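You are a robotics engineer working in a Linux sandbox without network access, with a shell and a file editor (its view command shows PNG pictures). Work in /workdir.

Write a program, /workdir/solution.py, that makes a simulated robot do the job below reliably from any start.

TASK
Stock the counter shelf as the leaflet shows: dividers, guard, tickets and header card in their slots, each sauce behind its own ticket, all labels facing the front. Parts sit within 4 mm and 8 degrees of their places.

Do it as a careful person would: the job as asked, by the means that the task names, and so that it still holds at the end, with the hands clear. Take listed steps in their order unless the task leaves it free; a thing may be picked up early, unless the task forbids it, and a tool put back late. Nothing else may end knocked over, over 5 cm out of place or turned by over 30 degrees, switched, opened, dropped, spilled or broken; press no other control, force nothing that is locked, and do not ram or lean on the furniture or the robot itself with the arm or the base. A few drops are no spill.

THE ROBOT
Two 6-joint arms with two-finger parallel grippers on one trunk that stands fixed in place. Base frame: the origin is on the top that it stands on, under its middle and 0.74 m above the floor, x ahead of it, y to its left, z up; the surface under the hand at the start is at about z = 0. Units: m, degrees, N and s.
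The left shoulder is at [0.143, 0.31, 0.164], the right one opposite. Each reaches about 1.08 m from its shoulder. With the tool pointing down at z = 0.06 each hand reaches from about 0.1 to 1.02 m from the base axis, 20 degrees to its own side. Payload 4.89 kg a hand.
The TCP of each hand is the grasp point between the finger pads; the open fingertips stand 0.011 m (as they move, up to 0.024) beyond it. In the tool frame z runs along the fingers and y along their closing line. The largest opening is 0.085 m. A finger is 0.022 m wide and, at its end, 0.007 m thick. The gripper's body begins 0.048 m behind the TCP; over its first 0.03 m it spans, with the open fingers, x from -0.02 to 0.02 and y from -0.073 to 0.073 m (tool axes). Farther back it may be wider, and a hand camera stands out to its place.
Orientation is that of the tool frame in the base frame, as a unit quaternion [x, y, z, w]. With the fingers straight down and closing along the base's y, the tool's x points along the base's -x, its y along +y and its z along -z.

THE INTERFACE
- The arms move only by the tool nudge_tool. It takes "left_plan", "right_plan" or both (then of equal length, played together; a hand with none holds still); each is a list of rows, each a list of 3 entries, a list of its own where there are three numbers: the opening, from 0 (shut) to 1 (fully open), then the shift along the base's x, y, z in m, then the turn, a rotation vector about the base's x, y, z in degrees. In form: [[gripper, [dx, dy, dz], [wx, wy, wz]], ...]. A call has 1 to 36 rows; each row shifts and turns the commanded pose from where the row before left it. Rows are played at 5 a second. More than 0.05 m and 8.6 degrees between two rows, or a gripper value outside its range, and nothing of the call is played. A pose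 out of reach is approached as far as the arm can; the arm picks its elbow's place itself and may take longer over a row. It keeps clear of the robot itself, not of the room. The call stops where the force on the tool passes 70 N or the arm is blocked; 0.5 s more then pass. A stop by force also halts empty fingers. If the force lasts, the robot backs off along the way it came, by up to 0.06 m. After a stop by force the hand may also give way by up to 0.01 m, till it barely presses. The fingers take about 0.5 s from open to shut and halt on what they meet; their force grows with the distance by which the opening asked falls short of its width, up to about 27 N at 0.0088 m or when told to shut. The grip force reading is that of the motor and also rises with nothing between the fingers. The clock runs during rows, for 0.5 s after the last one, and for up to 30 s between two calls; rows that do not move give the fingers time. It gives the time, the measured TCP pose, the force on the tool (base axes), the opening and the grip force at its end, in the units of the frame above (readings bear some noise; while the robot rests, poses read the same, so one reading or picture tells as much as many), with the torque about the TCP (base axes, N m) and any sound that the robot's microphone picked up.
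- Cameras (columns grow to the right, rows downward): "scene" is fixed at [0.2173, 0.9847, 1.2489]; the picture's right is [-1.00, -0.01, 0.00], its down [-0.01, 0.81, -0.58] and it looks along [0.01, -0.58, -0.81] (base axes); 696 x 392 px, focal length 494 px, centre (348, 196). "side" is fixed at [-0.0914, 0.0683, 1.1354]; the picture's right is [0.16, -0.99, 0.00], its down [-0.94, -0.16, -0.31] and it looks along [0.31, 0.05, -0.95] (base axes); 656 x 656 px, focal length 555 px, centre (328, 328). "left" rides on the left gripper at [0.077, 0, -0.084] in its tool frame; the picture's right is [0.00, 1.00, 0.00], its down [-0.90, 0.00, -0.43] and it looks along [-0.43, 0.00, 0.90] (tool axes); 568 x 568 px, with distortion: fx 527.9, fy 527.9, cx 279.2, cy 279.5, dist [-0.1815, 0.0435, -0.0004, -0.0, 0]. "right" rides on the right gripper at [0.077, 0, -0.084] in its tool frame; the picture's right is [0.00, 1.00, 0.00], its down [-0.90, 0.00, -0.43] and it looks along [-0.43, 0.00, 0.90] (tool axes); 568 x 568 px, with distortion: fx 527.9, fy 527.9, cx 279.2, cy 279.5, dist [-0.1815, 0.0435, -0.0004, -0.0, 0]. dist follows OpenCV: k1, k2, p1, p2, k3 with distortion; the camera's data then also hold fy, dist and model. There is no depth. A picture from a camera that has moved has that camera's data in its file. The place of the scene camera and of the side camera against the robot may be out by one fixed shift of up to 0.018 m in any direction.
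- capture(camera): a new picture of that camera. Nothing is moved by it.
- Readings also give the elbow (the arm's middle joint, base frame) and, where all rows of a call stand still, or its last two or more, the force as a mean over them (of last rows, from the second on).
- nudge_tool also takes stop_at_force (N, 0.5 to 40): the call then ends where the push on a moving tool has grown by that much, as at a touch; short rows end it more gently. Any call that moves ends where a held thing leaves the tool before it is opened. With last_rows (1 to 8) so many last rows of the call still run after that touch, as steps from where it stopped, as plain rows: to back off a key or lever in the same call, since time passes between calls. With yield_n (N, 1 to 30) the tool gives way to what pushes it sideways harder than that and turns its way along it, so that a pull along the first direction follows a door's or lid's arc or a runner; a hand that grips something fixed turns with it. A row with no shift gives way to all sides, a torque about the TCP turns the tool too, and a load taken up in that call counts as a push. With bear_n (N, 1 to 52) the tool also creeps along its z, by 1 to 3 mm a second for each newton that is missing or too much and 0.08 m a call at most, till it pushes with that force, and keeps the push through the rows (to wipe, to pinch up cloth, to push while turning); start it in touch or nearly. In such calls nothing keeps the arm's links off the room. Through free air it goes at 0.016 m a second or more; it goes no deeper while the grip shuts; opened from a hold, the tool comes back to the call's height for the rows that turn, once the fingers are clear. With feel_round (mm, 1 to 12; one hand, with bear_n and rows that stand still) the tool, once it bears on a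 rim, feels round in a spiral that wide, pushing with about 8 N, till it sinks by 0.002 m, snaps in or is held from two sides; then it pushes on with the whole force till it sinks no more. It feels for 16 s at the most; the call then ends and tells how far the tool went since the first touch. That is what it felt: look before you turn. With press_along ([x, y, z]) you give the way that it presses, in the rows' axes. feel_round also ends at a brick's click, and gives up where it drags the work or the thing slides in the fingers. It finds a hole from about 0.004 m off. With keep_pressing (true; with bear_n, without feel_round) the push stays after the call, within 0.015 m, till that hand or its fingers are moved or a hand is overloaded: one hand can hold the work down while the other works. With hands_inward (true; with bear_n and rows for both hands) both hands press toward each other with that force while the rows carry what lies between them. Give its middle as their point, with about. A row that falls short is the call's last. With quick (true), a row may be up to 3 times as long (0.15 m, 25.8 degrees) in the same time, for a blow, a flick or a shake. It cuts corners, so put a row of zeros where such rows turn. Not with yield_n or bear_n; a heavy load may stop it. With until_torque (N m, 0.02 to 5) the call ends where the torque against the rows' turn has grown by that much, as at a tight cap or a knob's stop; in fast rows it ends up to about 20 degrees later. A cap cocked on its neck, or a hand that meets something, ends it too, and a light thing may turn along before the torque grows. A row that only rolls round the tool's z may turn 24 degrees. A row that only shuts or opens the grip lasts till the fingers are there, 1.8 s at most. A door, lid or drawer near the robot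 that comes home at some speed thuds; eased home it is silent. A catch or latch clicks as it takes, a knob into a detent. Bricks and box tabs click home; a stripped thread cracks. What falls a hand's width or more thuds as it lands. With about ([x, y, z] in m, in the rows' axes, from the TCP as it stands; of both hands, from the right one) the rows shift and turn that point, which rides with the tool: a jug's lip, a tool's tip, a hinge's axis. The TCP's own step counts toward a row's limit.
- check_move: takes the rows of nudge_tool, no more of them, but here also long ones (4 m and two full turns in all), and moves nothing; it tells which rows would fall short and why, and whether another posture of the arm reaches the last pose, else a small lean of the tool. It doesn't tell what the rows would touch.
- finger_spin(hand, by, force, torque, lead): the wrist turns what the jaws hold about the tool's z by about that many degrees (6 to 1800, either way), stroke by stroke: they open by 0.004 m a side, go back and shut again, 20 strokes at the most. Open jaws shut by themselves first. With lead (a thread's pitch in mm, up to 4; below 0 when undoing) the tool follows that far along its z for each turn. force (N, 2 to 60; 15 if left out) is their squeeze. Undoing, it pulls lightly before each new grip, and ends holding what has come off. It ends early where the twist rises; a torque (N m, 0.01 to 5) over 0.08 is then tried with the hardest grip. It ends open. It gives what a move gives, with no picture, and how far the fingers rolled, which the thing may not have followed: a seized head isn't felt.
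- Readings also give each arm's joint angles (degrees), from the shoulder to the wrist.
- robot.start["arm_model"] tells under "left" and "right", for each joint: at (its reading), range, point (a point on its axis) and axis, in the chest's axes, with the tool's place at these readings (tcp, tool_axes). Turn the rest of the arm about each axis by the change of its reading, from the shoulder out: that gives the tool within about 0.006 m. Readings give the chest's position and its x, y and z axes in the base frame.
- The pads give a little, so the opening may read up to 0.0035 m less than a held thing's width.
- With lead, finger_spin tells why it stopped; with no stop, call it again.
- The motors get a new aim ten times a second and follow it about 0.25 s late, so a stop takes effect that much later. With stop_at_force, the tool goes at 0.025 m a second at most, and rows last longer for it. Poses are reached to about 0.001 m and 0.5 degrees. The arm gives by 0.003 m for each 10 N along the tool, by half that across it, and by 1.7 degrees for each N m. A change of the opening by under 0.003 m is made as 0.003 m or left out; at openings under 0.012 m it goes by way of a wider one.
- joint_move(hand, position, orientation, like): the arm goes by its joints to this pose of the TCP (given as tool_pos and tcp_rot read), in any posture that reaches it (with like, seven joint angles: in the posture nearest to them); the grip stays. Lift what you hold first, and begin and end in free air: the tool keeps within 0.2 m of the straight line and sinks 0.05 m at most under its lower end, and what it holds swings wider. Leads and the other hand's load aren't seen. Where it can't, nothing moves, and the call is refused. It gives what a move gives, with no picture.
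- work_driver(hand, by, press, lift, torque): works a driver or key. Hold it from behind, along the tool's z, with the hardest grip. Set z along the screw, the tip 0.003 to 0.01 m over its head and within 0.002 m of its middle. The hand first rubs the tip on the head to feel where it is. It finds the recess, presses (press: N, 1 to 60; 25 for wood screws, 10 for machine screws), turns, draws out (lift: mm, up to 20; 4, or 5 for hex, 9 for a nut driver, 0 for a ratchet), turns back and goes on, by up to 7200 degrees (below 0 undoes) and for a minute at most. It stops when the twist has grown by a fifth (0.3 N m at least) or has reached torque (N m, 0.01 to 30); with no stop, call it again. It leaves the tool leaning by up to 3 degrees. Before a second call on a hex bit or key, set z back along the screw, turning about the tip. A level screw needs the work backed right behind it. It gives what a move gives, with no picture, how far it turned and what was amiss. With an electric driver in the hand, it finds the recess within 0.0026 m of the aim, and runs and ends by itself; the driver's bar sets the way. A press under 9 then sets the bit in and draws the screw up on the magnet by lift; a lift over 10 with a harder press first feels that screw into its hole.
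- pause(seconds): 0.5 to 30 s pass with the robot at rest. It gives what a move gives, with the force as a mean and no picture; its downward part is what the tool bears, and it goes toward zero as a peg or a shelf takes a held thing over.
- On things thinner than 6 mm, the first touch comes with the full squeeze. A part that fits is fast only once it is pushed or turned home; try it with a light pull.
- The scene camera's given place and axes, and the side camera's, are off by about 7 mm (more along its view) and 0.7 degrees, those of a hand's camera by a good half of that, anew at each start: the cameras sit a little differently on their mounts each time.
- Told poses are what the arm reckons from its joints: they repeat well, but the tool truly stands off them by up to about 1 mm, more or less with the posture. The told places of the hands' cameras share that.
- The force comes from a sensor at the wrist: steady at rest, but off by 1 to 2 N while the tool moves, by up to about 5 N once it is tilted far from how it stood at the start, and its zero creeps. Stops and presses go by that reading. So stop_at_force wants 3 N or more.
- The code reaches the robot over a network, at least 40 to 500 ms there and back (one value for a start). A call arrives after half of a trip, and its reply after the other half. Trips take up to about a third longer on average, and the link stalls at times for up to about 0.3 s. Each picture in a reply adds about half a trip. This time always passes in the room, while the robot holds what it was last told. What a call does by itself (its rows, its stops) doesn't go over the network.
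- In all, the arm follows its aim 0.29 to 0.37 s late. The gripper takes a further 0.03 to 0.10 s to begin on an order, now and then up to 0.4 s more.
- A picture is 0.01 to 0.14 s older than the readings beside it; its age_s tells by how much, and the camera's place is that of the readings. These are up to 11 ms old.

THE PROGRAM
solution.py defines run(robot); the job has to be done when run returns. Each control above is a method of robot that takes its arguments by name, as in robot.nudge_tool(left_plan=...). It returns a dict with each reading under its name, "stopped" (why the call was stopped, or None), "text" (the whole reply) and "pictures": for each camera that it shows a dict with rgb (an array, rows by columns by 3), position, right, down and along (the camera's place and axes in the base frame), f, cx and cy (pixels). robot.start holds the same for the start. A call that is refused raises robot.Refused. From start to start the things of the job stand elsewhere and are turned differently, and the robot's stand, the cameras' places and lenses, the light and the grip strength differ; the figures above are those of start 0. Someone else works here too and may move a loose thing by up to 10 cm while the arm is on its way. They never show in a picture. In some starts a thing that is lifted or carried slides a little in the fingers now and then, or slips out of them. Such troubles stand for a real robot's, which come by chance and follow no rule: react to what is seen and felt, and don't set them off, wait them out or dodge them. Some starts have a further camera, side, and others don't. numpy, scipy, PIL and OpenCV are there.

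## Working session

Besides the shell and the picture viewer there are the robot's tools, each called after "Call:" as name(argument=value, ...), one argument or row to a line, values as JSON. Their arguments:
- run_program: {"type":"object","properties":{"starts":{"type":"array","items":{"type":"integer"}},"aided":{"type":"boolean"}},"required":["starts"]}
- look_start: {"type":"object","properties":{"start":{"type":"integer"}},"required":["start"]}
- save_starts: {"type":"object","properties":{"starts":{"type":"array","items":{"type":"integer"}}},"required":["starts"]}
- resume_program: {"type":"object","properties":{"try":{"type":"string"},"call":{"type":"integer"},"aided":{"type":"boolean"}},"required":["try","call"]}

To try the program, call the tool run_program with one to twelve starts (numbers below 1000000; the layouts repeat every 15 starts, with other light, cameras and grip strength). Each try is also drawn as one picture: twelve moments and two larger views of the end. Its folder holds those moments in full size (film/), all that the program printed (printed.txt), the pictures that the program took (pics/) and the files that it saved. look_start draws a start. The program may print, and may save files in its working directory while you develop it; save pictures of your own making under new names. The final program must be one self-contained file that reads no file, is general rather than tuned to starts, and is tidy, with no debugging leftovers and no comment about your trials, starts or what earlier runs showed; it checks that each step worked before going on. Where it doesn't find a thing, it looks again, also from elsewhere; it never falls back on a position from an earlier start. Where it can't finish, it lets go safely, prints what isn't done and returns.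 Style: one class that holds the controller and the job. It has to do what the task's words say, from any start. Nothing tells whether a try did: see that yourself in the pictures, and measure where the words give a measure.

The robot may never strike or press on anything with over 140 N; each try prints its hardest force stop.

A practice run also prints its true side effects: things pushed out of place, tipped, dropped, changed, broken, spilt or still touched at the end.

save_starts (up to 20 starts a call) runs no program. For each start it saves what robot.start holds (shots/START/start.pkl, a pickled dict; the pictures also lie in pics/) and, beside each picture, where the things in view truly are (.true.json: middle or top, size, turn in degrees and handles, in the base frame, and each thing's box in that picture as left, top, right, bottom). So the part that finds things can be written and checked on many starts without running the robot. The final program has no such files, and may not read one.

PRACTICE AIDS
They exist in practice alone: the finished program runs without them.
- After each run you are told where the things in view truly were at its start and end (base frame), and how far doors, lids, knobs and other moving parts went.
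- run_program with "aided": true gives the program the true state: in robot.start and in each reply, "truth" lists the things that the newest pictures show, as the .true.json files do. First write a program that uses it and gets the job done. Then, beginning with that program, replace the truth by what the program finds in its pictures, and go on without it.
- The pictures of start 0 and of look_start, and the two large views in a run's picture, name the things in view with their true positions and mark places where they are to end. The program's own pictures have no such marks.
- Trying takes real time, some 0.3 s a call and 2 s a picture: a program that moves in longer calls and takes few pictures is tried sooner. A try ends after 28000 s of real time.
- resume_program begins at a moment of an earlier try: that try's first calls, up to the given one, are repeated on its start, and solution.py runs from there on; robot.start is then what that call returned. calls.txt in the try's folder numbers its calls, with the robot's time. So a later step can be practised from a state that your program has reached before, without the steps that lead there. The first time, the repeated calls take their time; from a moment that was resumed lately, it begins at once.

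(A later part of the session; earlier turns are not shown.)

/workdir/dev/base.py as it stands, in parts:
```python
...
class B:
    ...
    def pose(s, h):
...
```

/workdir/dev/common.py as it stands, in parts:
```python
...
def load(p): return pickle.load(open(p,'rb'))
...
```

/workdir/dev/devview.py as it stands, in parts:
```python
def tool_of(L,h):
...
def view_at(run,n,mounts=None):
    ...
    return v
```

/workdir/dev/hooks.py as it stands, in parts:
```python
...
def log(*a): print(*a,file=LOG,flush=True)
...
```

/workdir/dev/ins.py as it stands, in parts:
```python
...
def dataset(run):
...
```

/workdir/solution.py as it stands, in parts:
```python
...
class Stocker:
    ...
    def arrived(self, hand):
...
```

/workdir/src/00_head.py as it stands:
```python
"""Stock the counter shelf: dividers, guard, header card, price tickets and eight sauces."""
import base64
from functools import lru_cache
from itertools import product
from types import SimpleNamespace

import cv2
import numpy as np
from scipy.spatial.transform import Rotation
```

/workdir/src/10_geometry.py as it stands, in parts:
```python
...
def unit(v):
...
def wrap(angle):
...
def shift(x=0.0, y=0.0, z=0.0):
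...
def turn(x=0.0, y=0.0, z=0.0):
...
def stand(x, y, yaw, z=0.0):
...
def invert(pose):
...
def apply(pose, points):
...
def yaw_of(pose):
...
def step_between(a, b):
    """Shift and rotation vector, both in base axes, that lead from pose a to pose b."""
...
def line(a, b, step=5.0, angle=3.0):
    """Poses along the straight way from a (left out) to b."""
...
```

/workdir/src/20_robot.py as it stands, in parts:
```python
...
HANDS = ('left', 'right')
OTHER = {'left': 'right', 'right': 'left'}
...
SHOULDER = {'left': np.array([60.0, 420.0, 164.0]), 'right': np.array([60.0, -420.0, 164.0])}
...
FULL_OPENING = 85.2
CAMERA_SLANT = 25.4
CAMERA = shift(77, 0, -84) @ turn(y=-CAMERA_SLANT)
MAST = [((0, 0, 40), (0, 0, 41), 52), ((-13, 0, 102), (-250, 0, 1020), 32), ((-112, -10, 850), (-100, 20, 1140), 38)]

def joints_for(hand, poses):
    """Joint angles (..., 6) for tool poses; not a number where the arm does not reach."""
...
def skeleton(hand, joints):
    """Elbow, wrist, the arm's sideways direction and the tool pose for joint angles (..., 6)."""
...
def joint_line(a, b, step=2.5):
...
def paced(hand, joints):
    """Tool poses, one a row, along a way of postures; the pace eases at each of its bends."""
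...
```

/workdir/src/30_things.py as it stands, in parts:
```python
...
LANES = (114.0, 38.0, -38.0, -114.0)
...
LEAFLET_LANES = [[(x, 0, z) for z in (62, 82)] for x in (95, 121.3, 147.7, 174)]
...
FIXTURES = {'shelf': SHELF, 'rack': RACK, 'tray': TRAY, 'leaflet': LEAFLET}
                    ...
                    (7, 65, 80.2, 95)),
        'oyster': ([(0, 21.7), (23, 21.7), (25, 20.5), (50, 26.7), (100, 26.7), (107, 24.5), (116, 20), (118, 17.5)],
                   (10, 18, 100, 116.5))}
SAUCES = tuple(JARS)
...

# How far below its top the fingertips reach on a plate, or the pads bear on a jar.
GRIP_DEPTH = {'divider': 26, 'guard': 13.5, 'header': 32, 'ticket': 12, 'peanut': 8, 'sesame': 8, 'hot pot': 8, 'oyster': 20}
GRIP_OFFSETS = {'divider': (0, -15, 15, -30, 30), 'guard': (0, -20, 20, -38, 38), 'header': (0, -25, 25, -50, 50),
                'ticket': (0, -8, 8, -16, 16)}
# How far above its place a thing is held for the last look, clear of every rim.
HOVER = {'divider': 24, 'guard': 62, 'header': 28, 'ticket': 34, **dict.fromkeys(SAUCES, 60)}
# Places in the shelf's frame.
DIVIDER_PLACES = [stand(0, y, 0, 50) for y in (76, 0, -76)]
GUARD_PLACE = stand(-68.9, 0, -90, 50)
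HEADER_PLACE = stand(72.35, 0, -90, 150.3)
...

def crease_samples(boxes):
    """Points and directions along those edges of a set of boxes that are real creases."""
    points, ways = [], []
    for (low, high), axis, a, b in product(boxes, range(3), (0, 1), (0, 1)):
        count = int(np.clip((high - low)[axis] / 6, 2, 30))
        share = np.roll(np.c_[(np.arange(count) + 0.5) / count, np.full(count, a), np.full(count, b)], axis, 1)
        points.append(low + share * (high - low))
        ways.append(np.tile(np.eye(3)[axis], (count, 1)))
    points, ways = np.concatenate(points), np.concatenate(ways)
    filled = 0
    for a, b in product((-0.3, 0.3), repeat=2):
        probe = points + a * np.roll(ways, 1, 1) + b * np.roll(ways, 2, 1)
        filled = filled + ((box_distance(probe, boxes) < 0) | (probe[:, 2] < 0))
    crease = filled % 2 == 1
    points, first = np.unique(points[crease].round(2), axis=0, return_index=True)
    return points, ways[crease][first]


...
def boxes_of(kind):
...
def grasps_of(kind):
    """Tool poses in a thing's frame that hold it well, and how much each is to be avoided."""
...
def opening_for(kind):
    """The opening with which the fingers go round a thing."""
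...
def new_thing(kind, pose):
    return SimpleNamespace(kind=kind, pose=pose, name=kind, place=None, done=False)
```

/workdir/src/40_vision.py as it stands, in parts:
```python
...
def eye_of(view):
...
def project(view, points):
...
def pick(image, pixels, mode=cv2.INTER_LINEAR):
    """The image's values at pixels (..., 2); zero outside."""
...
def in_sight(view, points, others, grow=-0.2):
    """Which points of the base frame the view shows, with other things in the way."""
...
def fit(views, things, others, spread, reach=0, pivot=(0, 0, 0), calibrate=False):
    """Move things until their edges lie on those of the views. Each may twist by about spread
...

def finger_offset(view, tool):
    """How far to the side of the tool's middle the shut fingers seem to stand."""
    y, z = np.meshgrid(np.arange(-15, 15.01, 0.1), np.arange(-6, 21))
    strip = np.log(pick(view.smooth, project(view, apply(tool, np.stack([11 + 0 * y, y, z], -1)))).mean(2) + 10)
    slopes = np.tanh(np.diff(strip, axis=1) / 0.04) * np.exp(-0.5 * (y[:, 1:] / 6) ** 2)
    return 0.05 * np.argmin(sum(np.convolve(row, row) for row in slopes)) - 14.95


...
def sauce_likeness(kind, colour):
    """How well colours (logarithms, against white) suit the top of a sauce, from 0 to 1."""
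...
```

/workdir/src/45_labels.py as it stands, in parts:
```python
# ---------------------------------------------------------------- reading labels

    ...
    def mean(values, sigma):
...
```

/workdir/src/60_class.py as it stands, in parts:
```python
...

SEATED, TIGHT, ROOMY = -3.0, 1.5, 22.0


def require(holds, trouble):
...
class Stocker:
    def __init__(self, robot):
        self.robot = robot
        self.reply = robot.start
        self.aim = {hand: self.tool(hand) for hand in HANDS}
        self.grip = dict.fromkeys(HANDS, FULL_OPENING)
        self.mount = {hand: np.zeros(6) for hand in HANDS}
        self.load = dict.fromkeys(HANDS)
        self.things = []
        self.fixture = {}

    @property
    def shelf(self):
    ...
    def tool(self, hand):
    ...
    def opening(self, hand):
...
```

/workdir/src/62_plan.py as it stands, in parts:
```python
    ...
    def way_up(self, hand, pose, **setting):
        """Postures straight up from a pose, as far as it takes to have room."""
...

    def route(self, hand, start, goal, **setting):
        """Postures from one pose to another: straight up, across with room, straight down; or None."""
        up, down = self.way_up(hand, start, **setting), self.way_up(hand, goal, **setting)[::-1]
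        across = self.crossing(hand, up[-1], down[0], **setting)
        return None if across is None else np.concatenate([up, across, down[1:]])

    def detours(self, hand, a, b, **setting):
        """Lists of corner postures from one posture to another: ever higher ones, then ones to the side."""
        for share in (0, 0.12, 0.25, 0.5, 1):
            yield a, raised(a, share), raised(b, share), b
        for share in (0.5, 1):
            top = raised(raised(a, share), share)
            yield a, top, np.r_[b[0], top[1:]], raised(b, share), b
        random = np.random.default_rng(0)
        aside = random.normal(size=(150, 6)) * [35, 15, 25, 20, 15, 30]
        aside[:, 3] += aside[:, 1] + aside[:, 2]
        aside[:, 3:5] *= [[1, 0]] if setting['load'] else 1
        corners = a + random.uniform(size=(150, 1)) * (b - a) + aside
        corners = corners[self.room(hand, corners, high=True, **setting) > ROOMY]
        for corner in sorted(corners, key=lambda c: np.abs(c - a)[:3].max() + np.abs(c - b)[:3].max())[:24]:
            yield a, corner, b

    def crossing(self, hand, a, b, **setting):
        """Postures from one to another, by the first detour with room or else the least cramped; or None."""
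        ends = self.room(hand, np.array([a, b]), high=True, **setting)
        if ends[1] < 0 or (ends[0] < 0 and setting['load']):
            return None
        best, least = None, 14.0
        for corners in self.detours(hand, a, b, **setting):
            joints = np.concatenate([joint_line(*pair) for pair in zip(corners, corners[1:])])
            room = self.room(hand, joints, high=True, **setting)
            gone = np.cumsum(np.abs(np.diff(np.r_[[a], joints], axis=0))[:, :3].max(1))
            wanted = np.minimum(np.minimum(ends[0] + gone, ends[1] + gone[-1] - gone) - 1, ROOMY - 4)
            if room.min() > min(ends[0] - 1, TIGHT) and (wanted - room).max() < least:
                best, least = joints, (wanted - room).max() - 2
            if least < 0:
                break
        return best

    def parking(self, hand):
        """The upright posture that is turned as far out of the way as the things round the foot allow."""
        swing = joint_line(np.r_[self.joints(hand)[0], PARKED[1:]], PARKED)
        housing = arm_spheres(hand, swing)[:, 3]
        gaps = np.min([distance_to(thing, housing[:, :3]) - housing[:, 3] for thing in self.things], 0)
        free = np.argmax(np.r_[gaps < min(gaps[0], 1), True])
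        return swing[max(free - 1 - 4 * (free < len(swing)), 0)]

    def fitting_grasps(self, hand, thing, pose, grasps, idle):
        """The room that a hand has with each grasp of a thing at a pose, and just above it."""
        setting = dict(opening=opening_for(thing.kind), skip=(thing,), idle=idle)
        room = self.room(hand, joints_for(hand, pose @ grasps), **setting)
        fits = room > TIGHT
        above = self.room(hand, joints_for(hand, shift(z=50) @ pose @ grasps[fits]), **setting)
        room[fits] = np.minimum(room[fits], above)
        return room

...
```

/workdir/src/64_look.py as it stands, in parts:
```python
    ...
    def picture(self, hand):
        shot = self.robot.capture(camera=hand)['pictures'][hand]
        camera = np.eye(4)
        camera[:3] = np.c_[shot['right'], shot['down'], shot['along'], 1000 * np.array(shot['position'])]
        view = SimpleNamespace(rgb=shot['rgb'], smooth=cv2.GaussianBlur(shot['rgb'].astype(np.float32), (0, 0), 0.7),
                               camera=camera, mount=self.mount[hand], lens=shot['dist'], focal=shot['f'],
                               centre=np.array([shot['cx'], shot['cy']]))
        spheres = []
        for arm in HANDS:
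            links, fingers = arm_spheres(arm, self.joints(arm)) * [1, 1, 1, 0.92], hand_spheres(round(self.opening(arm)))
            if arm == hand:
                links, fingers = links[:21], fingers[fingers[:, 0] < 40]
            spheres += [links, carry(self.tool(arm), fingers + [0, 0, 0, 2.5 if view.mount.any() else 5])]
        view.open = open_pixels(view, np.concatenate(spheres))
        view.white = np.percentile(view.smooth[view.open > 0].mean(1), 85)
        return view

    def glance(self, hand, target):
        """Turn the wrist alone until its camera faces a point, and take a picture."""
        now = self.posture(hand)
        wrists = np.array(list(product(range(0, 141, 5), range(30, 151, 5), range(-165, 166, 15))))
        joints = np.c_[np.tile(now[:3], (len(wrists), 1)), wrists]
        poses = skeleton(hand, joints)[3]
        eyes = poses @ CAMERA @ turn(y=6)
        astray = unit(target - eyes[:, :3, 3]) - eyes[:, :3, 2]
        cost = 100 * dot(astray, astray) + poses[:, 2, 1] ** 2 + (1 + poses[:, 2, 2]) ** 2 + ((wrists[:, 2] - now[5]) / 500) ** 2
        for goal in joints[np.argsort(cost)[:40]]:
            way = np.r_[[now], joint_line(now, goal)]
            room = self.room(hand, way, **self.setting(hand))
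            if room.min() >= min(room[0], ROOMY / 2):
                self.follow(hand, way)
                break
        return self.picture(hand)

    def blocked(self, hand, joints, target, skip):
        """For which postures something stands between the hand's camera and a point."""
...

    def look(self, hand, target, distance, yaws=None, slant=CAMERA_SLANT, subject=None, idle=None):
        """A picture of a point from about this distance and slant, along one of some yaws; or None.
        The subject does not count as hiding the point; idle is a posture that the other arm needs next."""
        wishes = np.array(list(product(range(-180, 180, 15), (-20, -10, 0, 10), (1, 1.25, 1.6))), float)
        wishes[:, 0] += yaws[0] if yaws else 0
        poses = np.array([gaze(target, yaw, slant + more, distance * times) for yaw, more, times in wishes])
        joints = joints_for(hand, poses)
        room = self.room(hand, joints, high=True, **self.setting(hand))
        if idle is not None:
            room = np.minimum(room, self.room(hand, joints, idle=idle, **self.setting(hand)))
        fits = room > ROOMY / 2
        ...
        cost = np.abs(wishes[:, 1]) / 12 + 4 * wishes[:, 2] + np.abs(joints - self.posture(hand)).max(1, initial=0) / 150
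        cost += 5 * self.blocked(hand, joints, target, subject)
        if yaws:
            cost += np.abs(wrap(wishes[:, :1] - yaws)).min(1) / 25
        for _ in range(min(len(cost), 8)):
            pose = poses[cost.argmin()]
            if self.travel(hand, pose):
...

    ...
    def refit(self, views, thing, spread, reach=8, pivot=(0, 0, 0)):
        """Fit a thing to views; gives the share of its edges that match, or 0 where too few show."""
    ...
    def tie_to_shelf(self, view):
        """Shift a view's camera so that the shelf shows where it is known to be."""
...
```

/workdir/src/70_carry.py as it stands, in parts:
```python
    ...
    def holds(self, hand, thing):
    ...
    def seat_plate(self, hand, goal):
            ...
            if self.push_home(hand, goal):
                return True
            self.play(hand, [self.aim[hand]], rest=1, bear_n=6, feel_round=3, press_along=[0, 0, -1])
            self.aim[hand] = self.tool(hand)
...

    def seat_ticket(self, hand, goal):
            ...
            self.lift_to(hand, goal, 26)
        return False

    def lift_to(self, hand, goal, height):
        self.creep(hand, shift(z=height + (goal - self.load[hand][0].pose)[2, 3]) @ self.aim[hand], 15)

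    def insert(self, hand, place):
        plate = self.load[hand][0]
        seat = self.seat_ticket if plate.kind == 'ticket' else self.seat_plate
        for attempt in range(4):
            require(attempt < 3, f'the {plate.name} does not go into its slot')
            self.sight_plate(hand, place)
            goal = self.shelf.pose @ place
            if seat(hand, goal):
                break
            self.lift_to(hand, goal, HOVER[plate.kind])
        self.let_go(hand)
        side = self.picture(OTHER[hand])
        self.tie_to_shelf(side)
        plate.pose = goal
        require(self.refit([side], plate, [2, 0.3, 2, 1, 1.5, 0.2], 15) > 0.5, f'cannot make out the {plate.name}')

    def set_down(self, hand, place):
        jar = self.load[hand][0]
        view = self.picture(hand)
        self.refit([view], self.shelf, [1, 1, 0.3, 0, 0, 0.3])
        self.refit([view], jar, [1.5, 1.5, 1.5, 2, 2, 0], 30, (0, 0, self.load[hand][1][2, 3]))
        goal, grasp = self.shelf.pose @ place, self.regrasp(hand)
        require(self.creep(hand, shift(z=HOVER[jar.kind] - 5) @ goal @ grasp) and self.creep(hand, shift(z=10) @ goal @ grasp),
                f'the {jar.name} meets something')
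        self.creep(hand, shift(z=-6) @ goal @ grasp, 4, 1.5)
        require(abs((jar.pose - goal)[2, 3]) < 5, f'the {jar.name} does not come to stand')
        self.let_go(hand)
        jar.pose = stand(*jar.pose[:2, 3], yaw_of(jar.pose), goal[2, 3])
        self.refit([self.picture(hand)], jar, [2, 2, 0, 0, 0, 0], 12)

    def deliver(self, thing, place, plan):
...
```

View /tmp/m.png

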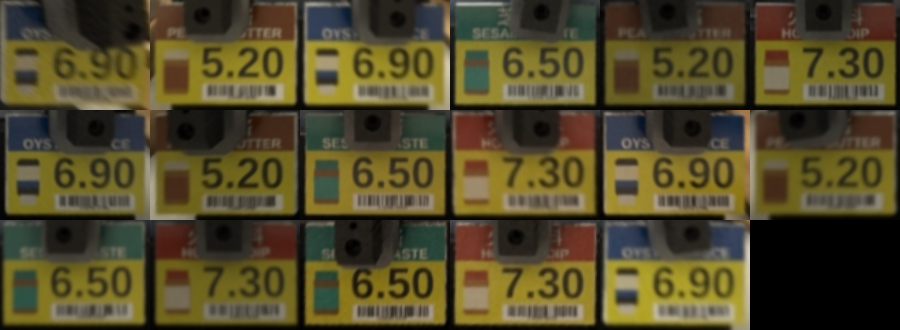

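```bash
cd /workdir; cp -r src /tmp/src_old; python3 - <<'E'
def sub(p,a,b):
    s=open(p).read();assert a in s,(p,a);open(p,'w').write(s.replace(a,b))
sub('src/00_head.py','import base64\n','')
sub('src/00_head.py','from itertools import product','from itertools import islice, permutations, product')
sub('src/20_robot.py','(-100, 20, 1140), 38)','(-100, 20, 1140), 55)')
sub('src/30_things.py',"""(107, 24.5), (116, 20), (118, 17.5)],
                   (10, 18, 100, 116.5))}""","""(107, 24.5), (117.5, 20.5), (118, 19.5)],
                   (10, 18, 50, 100, 117.5))}""")
sub('src/30_things.py',"""# How far above its place a thing is held for the last look, clear of every rim.
HOVER = {'divider': 24, 'guard': 62, 'header': 28, 'ticket': 34, **dict.fromkeys(SAUCES, 60)}
""","""# How far above its place a thing is clear of every rim round it.
RIM = {'divider': 10, 'guard': 50, 'header': 16, 'ticket': 20, **dict.fromkeys(SAUCES, 48)}
""")
sub('src/30_things.py',"GUARD_PLACE = stand(-68.9,","GUARD_PLACE = stand(-68.7,")
sub('src/30_things.py',"""    return SimpleNamespace(kind=kind, pose=pose, name=kind, place=None, done=False)""",
"""    return SimpleNamespace(kind=kind, pose=pose, name=kind, done=False, tries=0)


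def stands_on(fixture, thing):
    \"\"\"Whether a plate or jar is within the outline of a fixture.\"\"\"
    foot, corners = apply(invert(fixture.pose), thing.pose[:3, 3])[:2], boxes_of(fixture.kind)[..., :2]
    return thing.kind not in FIXTURES and (foot > corners.min((0, 1))).all() and (foot < corners.max((0, 1))).all()""")
sub('src/40_vision.py','''def finger_offset(view, tool):
    """How far to the side of the tool's middle the shut fingers seem to stand."""''','''def finger_offset(view):
    """How far to the side of the tool's middle the fingers stand, when they are nearly shut."""''')
sub('src/40_vision.py','apply(tool, np.stack([11','apply(view.tool, np.stack([11')
s=open('src/45_labels.py').read()
s=s.replace('reading labels','reading labels, tickets and the leaflet')
s+='''

def colour_at(views, thing, points, others):
    """The middling colour (logarithms, against white) at points of a thing, or None where few of them show."""
    points = apply(thing.pose, points)
    seen = [pick(view.smooth, project(view, points[in_sight(view, points, [o for o in others if o is not thing])])) / view.white
            for view in views]
    seen = np.concatenate([np.zeros((0, 3))] + seen)
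    return np.log(np.median(seen, 0) + 0.04) if len(seen) > len(points) / 3 else None


def ticket_misfits(views, ticket, others):
    """How badly the colours of a ticket's band and picture suit each sauce, or None where they don't show."""
    def patch(xs, zs):
        return colour_at(fronts, ticket, [(x, -0.8, z) for x in xs for z in zs], others)

    fronts = [view for view in views if unit(apply(invert(ticket.pose), eye_of(view)[:3, 3]))[1] < -0.3]
    ground, band, picture = (patch(range(-14, 25, 2), range(15, 27)), patch(range(-24, 25, 2), range(31, 38)),
                             patch((-23, -22, -21), (15, 16, 17)))
    if ground is None or band is None or picture is None:
        return None
    return {sauce: np.sum((np.r_[band - ground, 0.5 * (picture - ground)] - colours) ** 2)
            for sauce, colours in TICKET_COLOURS.items()}


def best_sharing(misfits, sauces):
    """The sauces, one for each of some rows of misfits, that suit best, and their lead over the next best choice."""
    costs = sorted((sum(row[sauce] for row, sauce in zip(misfits, order)), order) for order in permutations(sauces, len(misfits)))
    return costs[0][1], costs[1][0] - costs[0][0] if len(costs) > 1 else np.inf
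'''
open('src/45_labels.py','w').write(s)
sub('src/30_things.py',"\n# How far below its top","""# The band and (halved) the little picture on each sauce's ticket: logarithms of their colours against its yellow ground.
TICKET_COLOURS = {'peanut': (-0.35, -0.65, -0.07, 0, 0, 0), 'sesame': (-0.74, -0.28, 0.37, 0, 0, 0),
                  'hot pot': (-0.21, -0.75, -0.08, 0, 0, 0), 'oyster': (-0.85, -0.62, 0.54, 0, 0, 0)}

# How far below its top""")
E
cat > /tmp/a.py <<'E'
exec(open('/workdir/dev/ins.py').read())
D=[c for c in dataset('018')+dataset('017') if c['kind']=='ticket'];I=[];R={}
for c in D:
    v=view_at(c['run'],c['pics'][1]);S=Stocker(SimpleNamespace(start=dict(v.reply)));S.things=v.things;S.fixture={'shelf':v.things[0]};S.tie_to_shelf(v)
    w=tool_of(v.reply,OTHER[v.hand]);t=min([t for t in v.things if t.kind=='ticket'],key=lambda t:np.linalg.norm((t.pose-w)[:3,3]));m=S.refit([v],t,[4,0,4,0,4,0],40,(0,0,40))
    name=min([x for x in v.truth if 'ticket' in x['name']],key=lambda x:np.linalg.norm(1000*np.array(x['centre'])-t.pose[:3,3]))['name']
    P=lambda xs,zs:colour_at([v],t,[(x,-.8,z) for x in xs for z in zs],[])
    g,b,p=P(range(-14,25,2),range(15,27)),P(range(-24,25,2),range(31,38)),P((-23,-22,-21),(15,16,17))
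    if b is not None: R.setdefault(name,[]).append(np.r_[b-g,.5*(p-g)])
for k,r in R.items(): print(k,len(r),np.mean(r,0),np.std(r,0))
for run in ['017_start1']+[f'018_start{s}' for s in (2,4,8,9,10,11,12,14)]:
    L=open(glob.glob(f'/workdir/runs/{run}/log.txt')[0]).read();n=[int(x) for x in __import__('re').findall(r'refit \[([\d, ]+)\] rack',L)[0].split(',')]
    v=view_at(run,n[0]-1);lf=v.things[3];(c,m),=fit([v],[lf],v.things,[6,1,2,.5,0,1.5],25)
    C=[colour_at([v],lf,[(x+a,y,z+b) for x,y,z in lane for a in(-4,0,4) for b in(-4,0,4)],[]) for lane in LEAFLET_LANES]
    print(run,round(m,2),[[round(float(sauce_likeness(k,c)),1) for k in SAUCES] for c in C])
E
python3 /tmp/a.py
```

```text
sesame paste price ticket 3 [-0.73 -0.31  0.39 -0.16 -0.18  0.09] [0.02 0.03 0.1  0.04 0.03 0.01]
peanut butter price ticket 1 [-0.32 -0.62 -0.07 -0.1  -0.21 -0.  ] [0. 0. 0. 0. 0. 0.]
hot pot dip price ticket 2 [-0.2  -0.77 -0.06 -0.04 -0.11  0.15] [0.02 0.1  0.15 0.01 0.02 0.03]
017_start1 0.94 [[0.9, 0.0, 0.0, 0.0], [0.0, 1.0, 0.0, 0.0], [0.0, 0.0, 1.0, 0.3], [0.0, 0.0, 0.0, 1.0]]
018_start2 0.89 [[1.0, 0.0, 0.0, 0.0], [0.0, 1.0, 0.0, 0.0], [0.0, 0.0, 1.0, 0.3], [0.0, 0.0, 0.0, 1.0]]
018_start4 0.86 [[1.0, 0.0, 0.0, 0.0], [0.0, 1.0, 0.0, 0.0], [0.0, 0.0, 1.0, 0.1], [0.0, 0.0, 0.0, 1.0]]
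018_start8 0.92 [[1.0, 0.0, 0.0, 0.0], [0.0, 1.0, 0.0, 0.0], [0.0, 0.0, 1.0, 0.0], [0.0, 0.0, 0.0, 1.0]]
018_start9 0.71 [[1.0, 0.0, 0.0, 0.0], [0.0, 1.0, 0.0, 0.0], [0.0, 0.0, 1.0, 0.2], [0.0, 0.0, 0.0, 1.0]]
018_start10 0.86 [[1.0, 0.0, 0.0, 0.0], [0.0, 1.0, 0.0, 0.0], [0.0, 0.0, 1.0, 0.2], [0.0, 0.0, 0.0, 1.0]]
018_start11 0.92 [[1.0, 0.0, 0.0, 0.0], [0.0, 1.0, 0.0, 0.0], [0.0, 0.0, 1.0, 0.0], [0.0, 0.0, 0.0, 1.0]]
018_start12 0.71 [[1.0, 0.0, 0.0, 0.0], [0.0, 1.0, 0.0, 0.0], [0.0, 0.0, 1.0, 0.4], [0.0, 0.0, 0.0, 1.0]]
018_start14 0.77 [[1.0, 0.0, 0.0, 0.0], [0.0, 1.0, 0.0, 0.0], [0.0, 0.0, 1.0, 0.0], [0.0, 0.0, 0.0, 1.0]]
```

```bash
cd /workdir; python3 - <<'E'
def sub(p,a,b):
    s=open(p).read();assert a in s,(p,a);open(p,'w').write(s.replace(a,b))
s=open('src/30_things.py').read();a=s.index("TICKET_COLOURS =");b=s.index("\n# How far below its top")
s=s[:a]+"""TICKET_COLOURS = {'peanut': (-0.35, -0.65, -0.07, -0.10, -0.21, 0.0), 'sesame': (-0.74, -0.30, 0.38, -0.16, -0.18, 0.09),
                  'hot pot': (-0.21, -0.76, -0.07, -0.04, -0.11, 0.15), 'oyster': (-0.85, -0.62, 0.54, -0.05, -0.05, 0.2)}
"""+s[b:]
a=s.index("# Places in the shelf's frame.");b=s.index("def crease_samples")
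s=s[:a]+'''

def places_for(lanes):
    """The places in the shelf's frame, by the name of what belongs there, for sauces in these lanes."""
    places = {'divider': [stand(0, y, 0, 50) for y in (76, 0, -76)],
              'header': [stand(72.35, 0, -90, 150.3)], 'guard': [stand(-68.7, 0, -90, 50)]}
    for sauce, y in zip(lanes, LANES):
        places[sauce + ' ticket'] = [stand(-102.7, y, -90, 8)]
        places[sauce] = [stand(x, y, -90, 50) for x in (29, -29)]
    return places


'''+s[b:]
s=s.replace("""

def places_for""","""# The steps of the leaflet. The guard waits for the header, which stands close by it in the rack.
STEPS = [('divider', 'header'), ('guard',), tuple(sauce + ' ticket' for sauce in SAUCES), SAUCES[::-1]]


def places_for""",1)
open('src/30_things.py','w').write(s)

sub('src/60_class.py',"SEATED, TIGHT, ROOMY = -3.0, 1.5, 22.0\n","""# Room in mm: what a thing in its slot seems to lack, what a hand needs at a grasp, and what it wants on the way.
SEATED, TIGHT, ROOMY = -3.0, 1.5, 22.0
# How far above its rim a thing is held while it is looked at.
HOVER = 14
""")
sub('src/60_class.py',"""        self.things = []
        self.fixture = {}
""","""        self.last_way = dict.fromkeys(HANDS)
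        self.things = []
        self.fixture = {}
        self.places = places_for(SAUCES)
""")
s=open('src/62_plan.py').read()
a=s.index("    def route(");b=s.index("    def detours")
s=s[:a]+s[b:]
a=s.index("    def crossing(");b=s.index("    def parking")
s=s[:a]+'''    def crossings(self, hand, a, b, **setting):
        """Ways of postures from one to another: the detours that have room, then the least cramped."""
        ends = self.room(hand, np.array([a, b]), high=True, **setting)
        if ends[1] < 0 or ends[0] < (0 if setting['load'] else SEATED):
            return
        cramped = []
        for corners in self.detours(hand, a, b, **setting):
            joints = np.concatenate([joint_line(*pair) for pair in zip(corners, corners[1:])])
            room = self.room(hand, joints, high=True, **setting)
            gone = np.cumsum(np.abs(np.diff(np.r_[[a], joints], axis=0))[:, :3].max(1))
            lack = (np.minimum(np.minimum(ends[0] + gone, ends[1] + gone[-1] - gone) - 1, ROOMY - 4) - room).max()
            if room.min() > min(ends[0] - 1, TIGHT):
                if lack < 2:
                    yield joints
                elif lack < 14:
                    cramped.append((lack + len(joints) / 20, joints))
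        yield from (joints for _, joints in sorted(cramped, key=lambda way: way[0]))

    def routes(self, hand, start, goal, **setting):
        """Ways of postures from one pose to another: straight up, across with room, straight down."""
        up, down = self.way_up(hand, start, **setting), self.way_up(hand, goal, **setting)[::-1]
        return (np.concatenate([up, across, down[1:]]) for across in self.crossings(hand, up[-1], down[0], **setting))

'''+s[b:]
a=s.index("    def fitting_grasps(")
s=s[:a]+'''    def grasp_room(self, hand, thing, pose, grasps):
        """The room that a hand has with each grasp of a thing at a pose, and just above it."""
        setting = dict(opening=opening_for(thing.kind), skip=(thing,), idle=self.parking(OTHER[hand]))
        room = self.room(hand, joints_for(hand, pose @ grasps), **setting)
        fits = room > TIGHT
        above = self.room(hand, joints_for(hand, shift(z=50) @ pose @ grasps[fits]), **setting)
        room[fits] = np.minimum(room[fits], above)
        return room

    def plan_carry(self, thing, goal):
        """The best hand and grasp to take a thing to a pose, or None. After a failed try, others get their turn."""
        grasps, costs = grasps_of(thing.kind)
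        random = np.random.default_rng(thing.tries)
        options = []
        for hand in HANDS:
            room = self.grasp_room(hand, thing, goal, grasps)
            fits = room > TIGHT
            room[fits] = np.minimum(room[fits], self.grasp_room(hand, thing, thing.pose, grasps[fits]))
            fits = np.flatnonzero(room > TIGHT)
            cost = costs[fits] + 30 / room[fits] + np.linalg.norm((thing.pose[:3, 3] - SHOULDER[hand])[:2]) / 200
            cost += thing.tries * (random.uniform(size=len(fits)) + random.uniform())
            options += [(cost[k], hand, grasps[fits[k]]) for k in np.argsort(cost)[:8]]
        for _, hand, grasp in sorted(options, key=lambda option: option[0]):
            setting = dict(opening=opening_for(thing.kind), idle=self.parking(OTHER[hand]))
            way = next(self.routes(hand, thing.pose @ grasp, goal @ grasp, load=(thing, grasp), **setting), None)
            if way is not None and self.room(hand, way, load=(thing, grasp), **setting).min() > SEATED and next(
                    self.routes(hand, self.aim[hand], thing.pose @ grasp, load=None, skip=(thing,), **setting), None) is not None:
                return SimpleNamespace(thing=thing, hand=hand, grasp=grasp, goal=goal)
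        return None
'''
open('src/62_plan.py','w').write(s)
E
cat > src/63_move.py <<'E'
    # ---- moving

    def rows(self, hand, poses):
        steps = [step_between(a, b) for a, b in zip([self.aim[hand], *poses], poses)]
        return [[self.grip[hand] / FULL_OPENING, (move / 1000).round(7).tolist(), spin.round(5).tolist()] for move, spin in steps]

    def play(self, hand, poses, rest=2, **options):
        """Lead a hand through poses, one a row. Tells whether it came through without a stop."""
        rows = self.rows(hand, [*poses] + [poses[-1]] * rest)
        self.aim[hand] = poses[-1]
        for first in range(0, len(rows), 36):
            self.reply = self.robot.nudge_tool(**{hand + '_plan': rows[first:first + 36]}, **options)
            stopped = self.reply['stopped'] or 'out of reach' in self.reply['text']
            if stopped:
                self.aim[hand] = self.tool(hand)
            if self.load[hand]:
                thing, grasp = self.load[hand]
                thing.pose = self.tool(hand) @ invert(grasp)
                if 'left the tool' in self.reply['text'] or not self.holds(hand, thing):
                    self.load[hand] = None
                    raise RuntimeError(f'the {thing.name} has slipped out of the fingers')
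            if stopped:
                return False
        return True

    def follow(self, hand, ways):
        """Go along the first of some ways of postures that the robot accepts. Tells whether the hand arrived."""
        for joints in islice(ways, 5):
            poses = paced(hand, joints)
            few = poses[np.linspace(len(poses) - 1, 0, min(len(poses), 36), endpoint=len(poses) <= 36)[::-1].round().astype(int)]
            if 'short' not in self.robot.check_move(**{hand + '_plan': self.rows(hand, few)})['text']:
                self.last_way[hand] = joints
                free = self.play(hand, poses)
                move, spin = step_between(self.tool(hand), poses[-1])
                if free and np.linalg.norm(move) < 4 and np.linalg.norm(spin) < 2:
                    return True
                self.aim[hand] = self.tool(hand)
                break
        return False

    def posture(self, hand):
        joints = joints_for(hand, self.aim[hand])
        return joints if np.isfinite(joints).all() else self.joints(hand)

    def setting(self, hand):
        return dict(opening=max(self.grip[hand], self.opening(hand)), load=self.load[hand])

    def travel(self, hand, pose):
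        return self.follow(hand, self.routes(hand, self.aim[hand], pose, **self.setting(hand)))

    def creep(self, hand, pose, force=5, step=5.0):
        """Go straight to a pose, but stop at a touch. Tells whether the way was free."""
        return self.play(hand, line(self.aim[hand], pose, step, 2), stop_at_force=force)

    def approach(self, hand, pose):
        """Come down to a pose in short steps, each making up for the play in the joints that the last one showed."""
        move, spin = np.zeros(3), np.zeros(3)
        for height in (9, 6, 4, 2, 0):
            wanted = shift(z=height) @ pose
            aim = turn(*spin) @ wanted
            aim[:3, 3] = wanted[:3, 3] + move
            if not self.creep(hand, aim, 3):
                return False
            short = step_between(self.tool(hand), wanted)
            move, spin = move + short[0] * [1, 1, 0], spin + short[1]
        return True

    def rise(self, hand):
        """Go straight up until the hand is clear of everything."""
        way = self.way_up(hand, self.aim[hand], **self.setting(hand))
        if len(way) > 1:
            self.creep(hand, skeleton(hand, way[-1])[3], 12)

    def set_grip(self, hand, opening):
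        if self.grip[hand] != opening:
            self.grip[hand] = opening
            self.play(hand, [self.aim[hand]], rest=4)

    def park(self, hand):
        """Bring an arm out of the way; where no way leads there, it first goes back the way it came."""
        goal, back, setting = self.parking(hand), self.last_way[hand], self.setting(hand)
        for _ in range(2):
            up = self.way_up(hand, self.aim[hand], **setting)
            if np.abs(up[0] - goal).max() < 3 or self.follow(
                    hand, (np.r_[up, across] for across in self.crossings(hand, up[-1], goal, **setting))):
                return
            if back is not None and np.abs(back[-1] - up[0]).max() < 3 and self.room(hand, back, **setting).min() > SEATED:
                self.follow(hand, [back[::-1]])
        raise RuntimeError(f'the {hand} arm cannot get out of the way')
E
python3 - <<'E'
import os;os.chdir('/workdir')
def sub(p,a,b):
    s=open(p).read();assert a in s,(p,a);open(p,'w').write(s.replace(a,b))
p='src/64_look.py'
sub(p,"camera=camera, mount","tool=self.tool(hand), camera=camera, mount")
sub(p,"""mount=self.mount[hand], lens=shot['dist'], focal=shot['f'],
                               centre=""","""mount=self.mount[hand], lens=shot['dist'],
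                               focal=shot['f'], centre=""")
sub(p,"""            if room.min() >= min(room[0], ROOMY / 2):
                self.follow(hand, way)
                break""","""            if room.min() >= min(room[0], ROOMY / 2) and self.follow(hand, [way]):
                break""")
sub(p,"""    def look(self, hand, target, distance, yaws=None, slant=CAMERA_SLANT, subject=None, idle=None):
        \"\"\"A picture of a point from about this distance and slant, along one of some yaws; or None.
        The subject does not count as hiding the point; idle is a posture that the other arm needs next.\"\"\"
""","""    def face(self, hand, target, distance, yaws, slant=CAMERA_SLANT, subject=None, idle=None):
        \"\"\"Bring a camera to face a point from about this distance and slant, along one of some yaws; tells whether
        it did. The subject does not count as hiding the point; idle is a posture that the other arm needs next.\"\"\"
        self.rise(hand)
        self.set_grip(hand, FULL_OPENING)
""")
sub(p,"yaws[0] if yaws else 0","yaws[0]")
sub(p,"""        cost += 5 * self.blocked(hand, joints, target, subject)
        if yaws:
            cost += np.abs(wrap(wishes[:, :1] - yaws)).min(1) / 25
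""","""        cost += 5 * self.blocked(hand, joints, target, subject) + np.abs(wrap(wishes[:, :1] - yaws)).min(1) / 25
""")
sub(p,"""                return self.picture(hand)
            cost +=""","""                return True
            cost +=""")
s=open(p).read();a=s.index("        return None\n\n    def look_round")
s=s[:a]+'''        return False

    def look_round(self, thing, point, distance, yaws, slant=CAMERA_SLANT, far_hand=False):
        """Pictures of a point of a thing along each of some yaws of the thing, by the nearer hand or the other."""
        target = apply(thing.pose, point)
        hand = 'left' if (target[1] > 0) != far_hand else 'right'
        self.park(OTHER[hand])
        return [self.picture(hand) for yaw in yaws if self.face(hand, target, distance, [yaw_of(thing.pose) + yaw], slant, thing)]

    def refit(self, views, thing, spread, reach=8, pivot=(0, 0, 0)):
        """Fit a thing to views; gives the share of its edges that match, or 0 where too few show."""
        (count, match), = fit(views, [thing], self.things, spread, reach, pivot) if views else [(0, 0)]
        return match if count > 10 else 0.0

    def shelf_picture(self, hand):
        """A picture, with its camera and tool shifted so that the shelf shows where it is known to be."""
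        view, known = self.picture(hand), self.shelf.pose
        match = self.refit([view], self.shelf, [2, 2, 2, 0.1, 0.1, 0.4], 12, (0, 0, 60))
        error, self.shelf.pose = known @ invert(self.shelf.pose), known
        if match > 0.3:
            view.camera, view.tool = error @ view.camera, error @ view.tool
        return view

    def calibrate(self, hand):
        """Learn how a hand's camera sits, from the shelf as it shows from all round."""
        self.park(OTHER[hand])
        heading = yaw_of(self.shelf.pose)
        posts = (0, 340, 135), (60, 215, 75), (0, 300, 0), (-60, 215, -75), (0, 340, -135)
        views = [self.picture(hand) for y, distance, yaw in posts
                 if self.face(hand, apply(self.shelf.pose, [-15, y, 60]), distance, [heading + yaw], subject=self.shelf)]
        require(len(views) > 2, 'too few views of the shelf')
        for reach in (12, 0):
            (_, match), = fit(views, [self.shelf], self.things, [3, 3, 0.2, 0.02, 0.02, 0.5], reach, calibrate=True)
        require(match > 0.5, 'cannot make out the shelf')
'''
open(p,'w').write(s)
E
```

```text
(no output)
```

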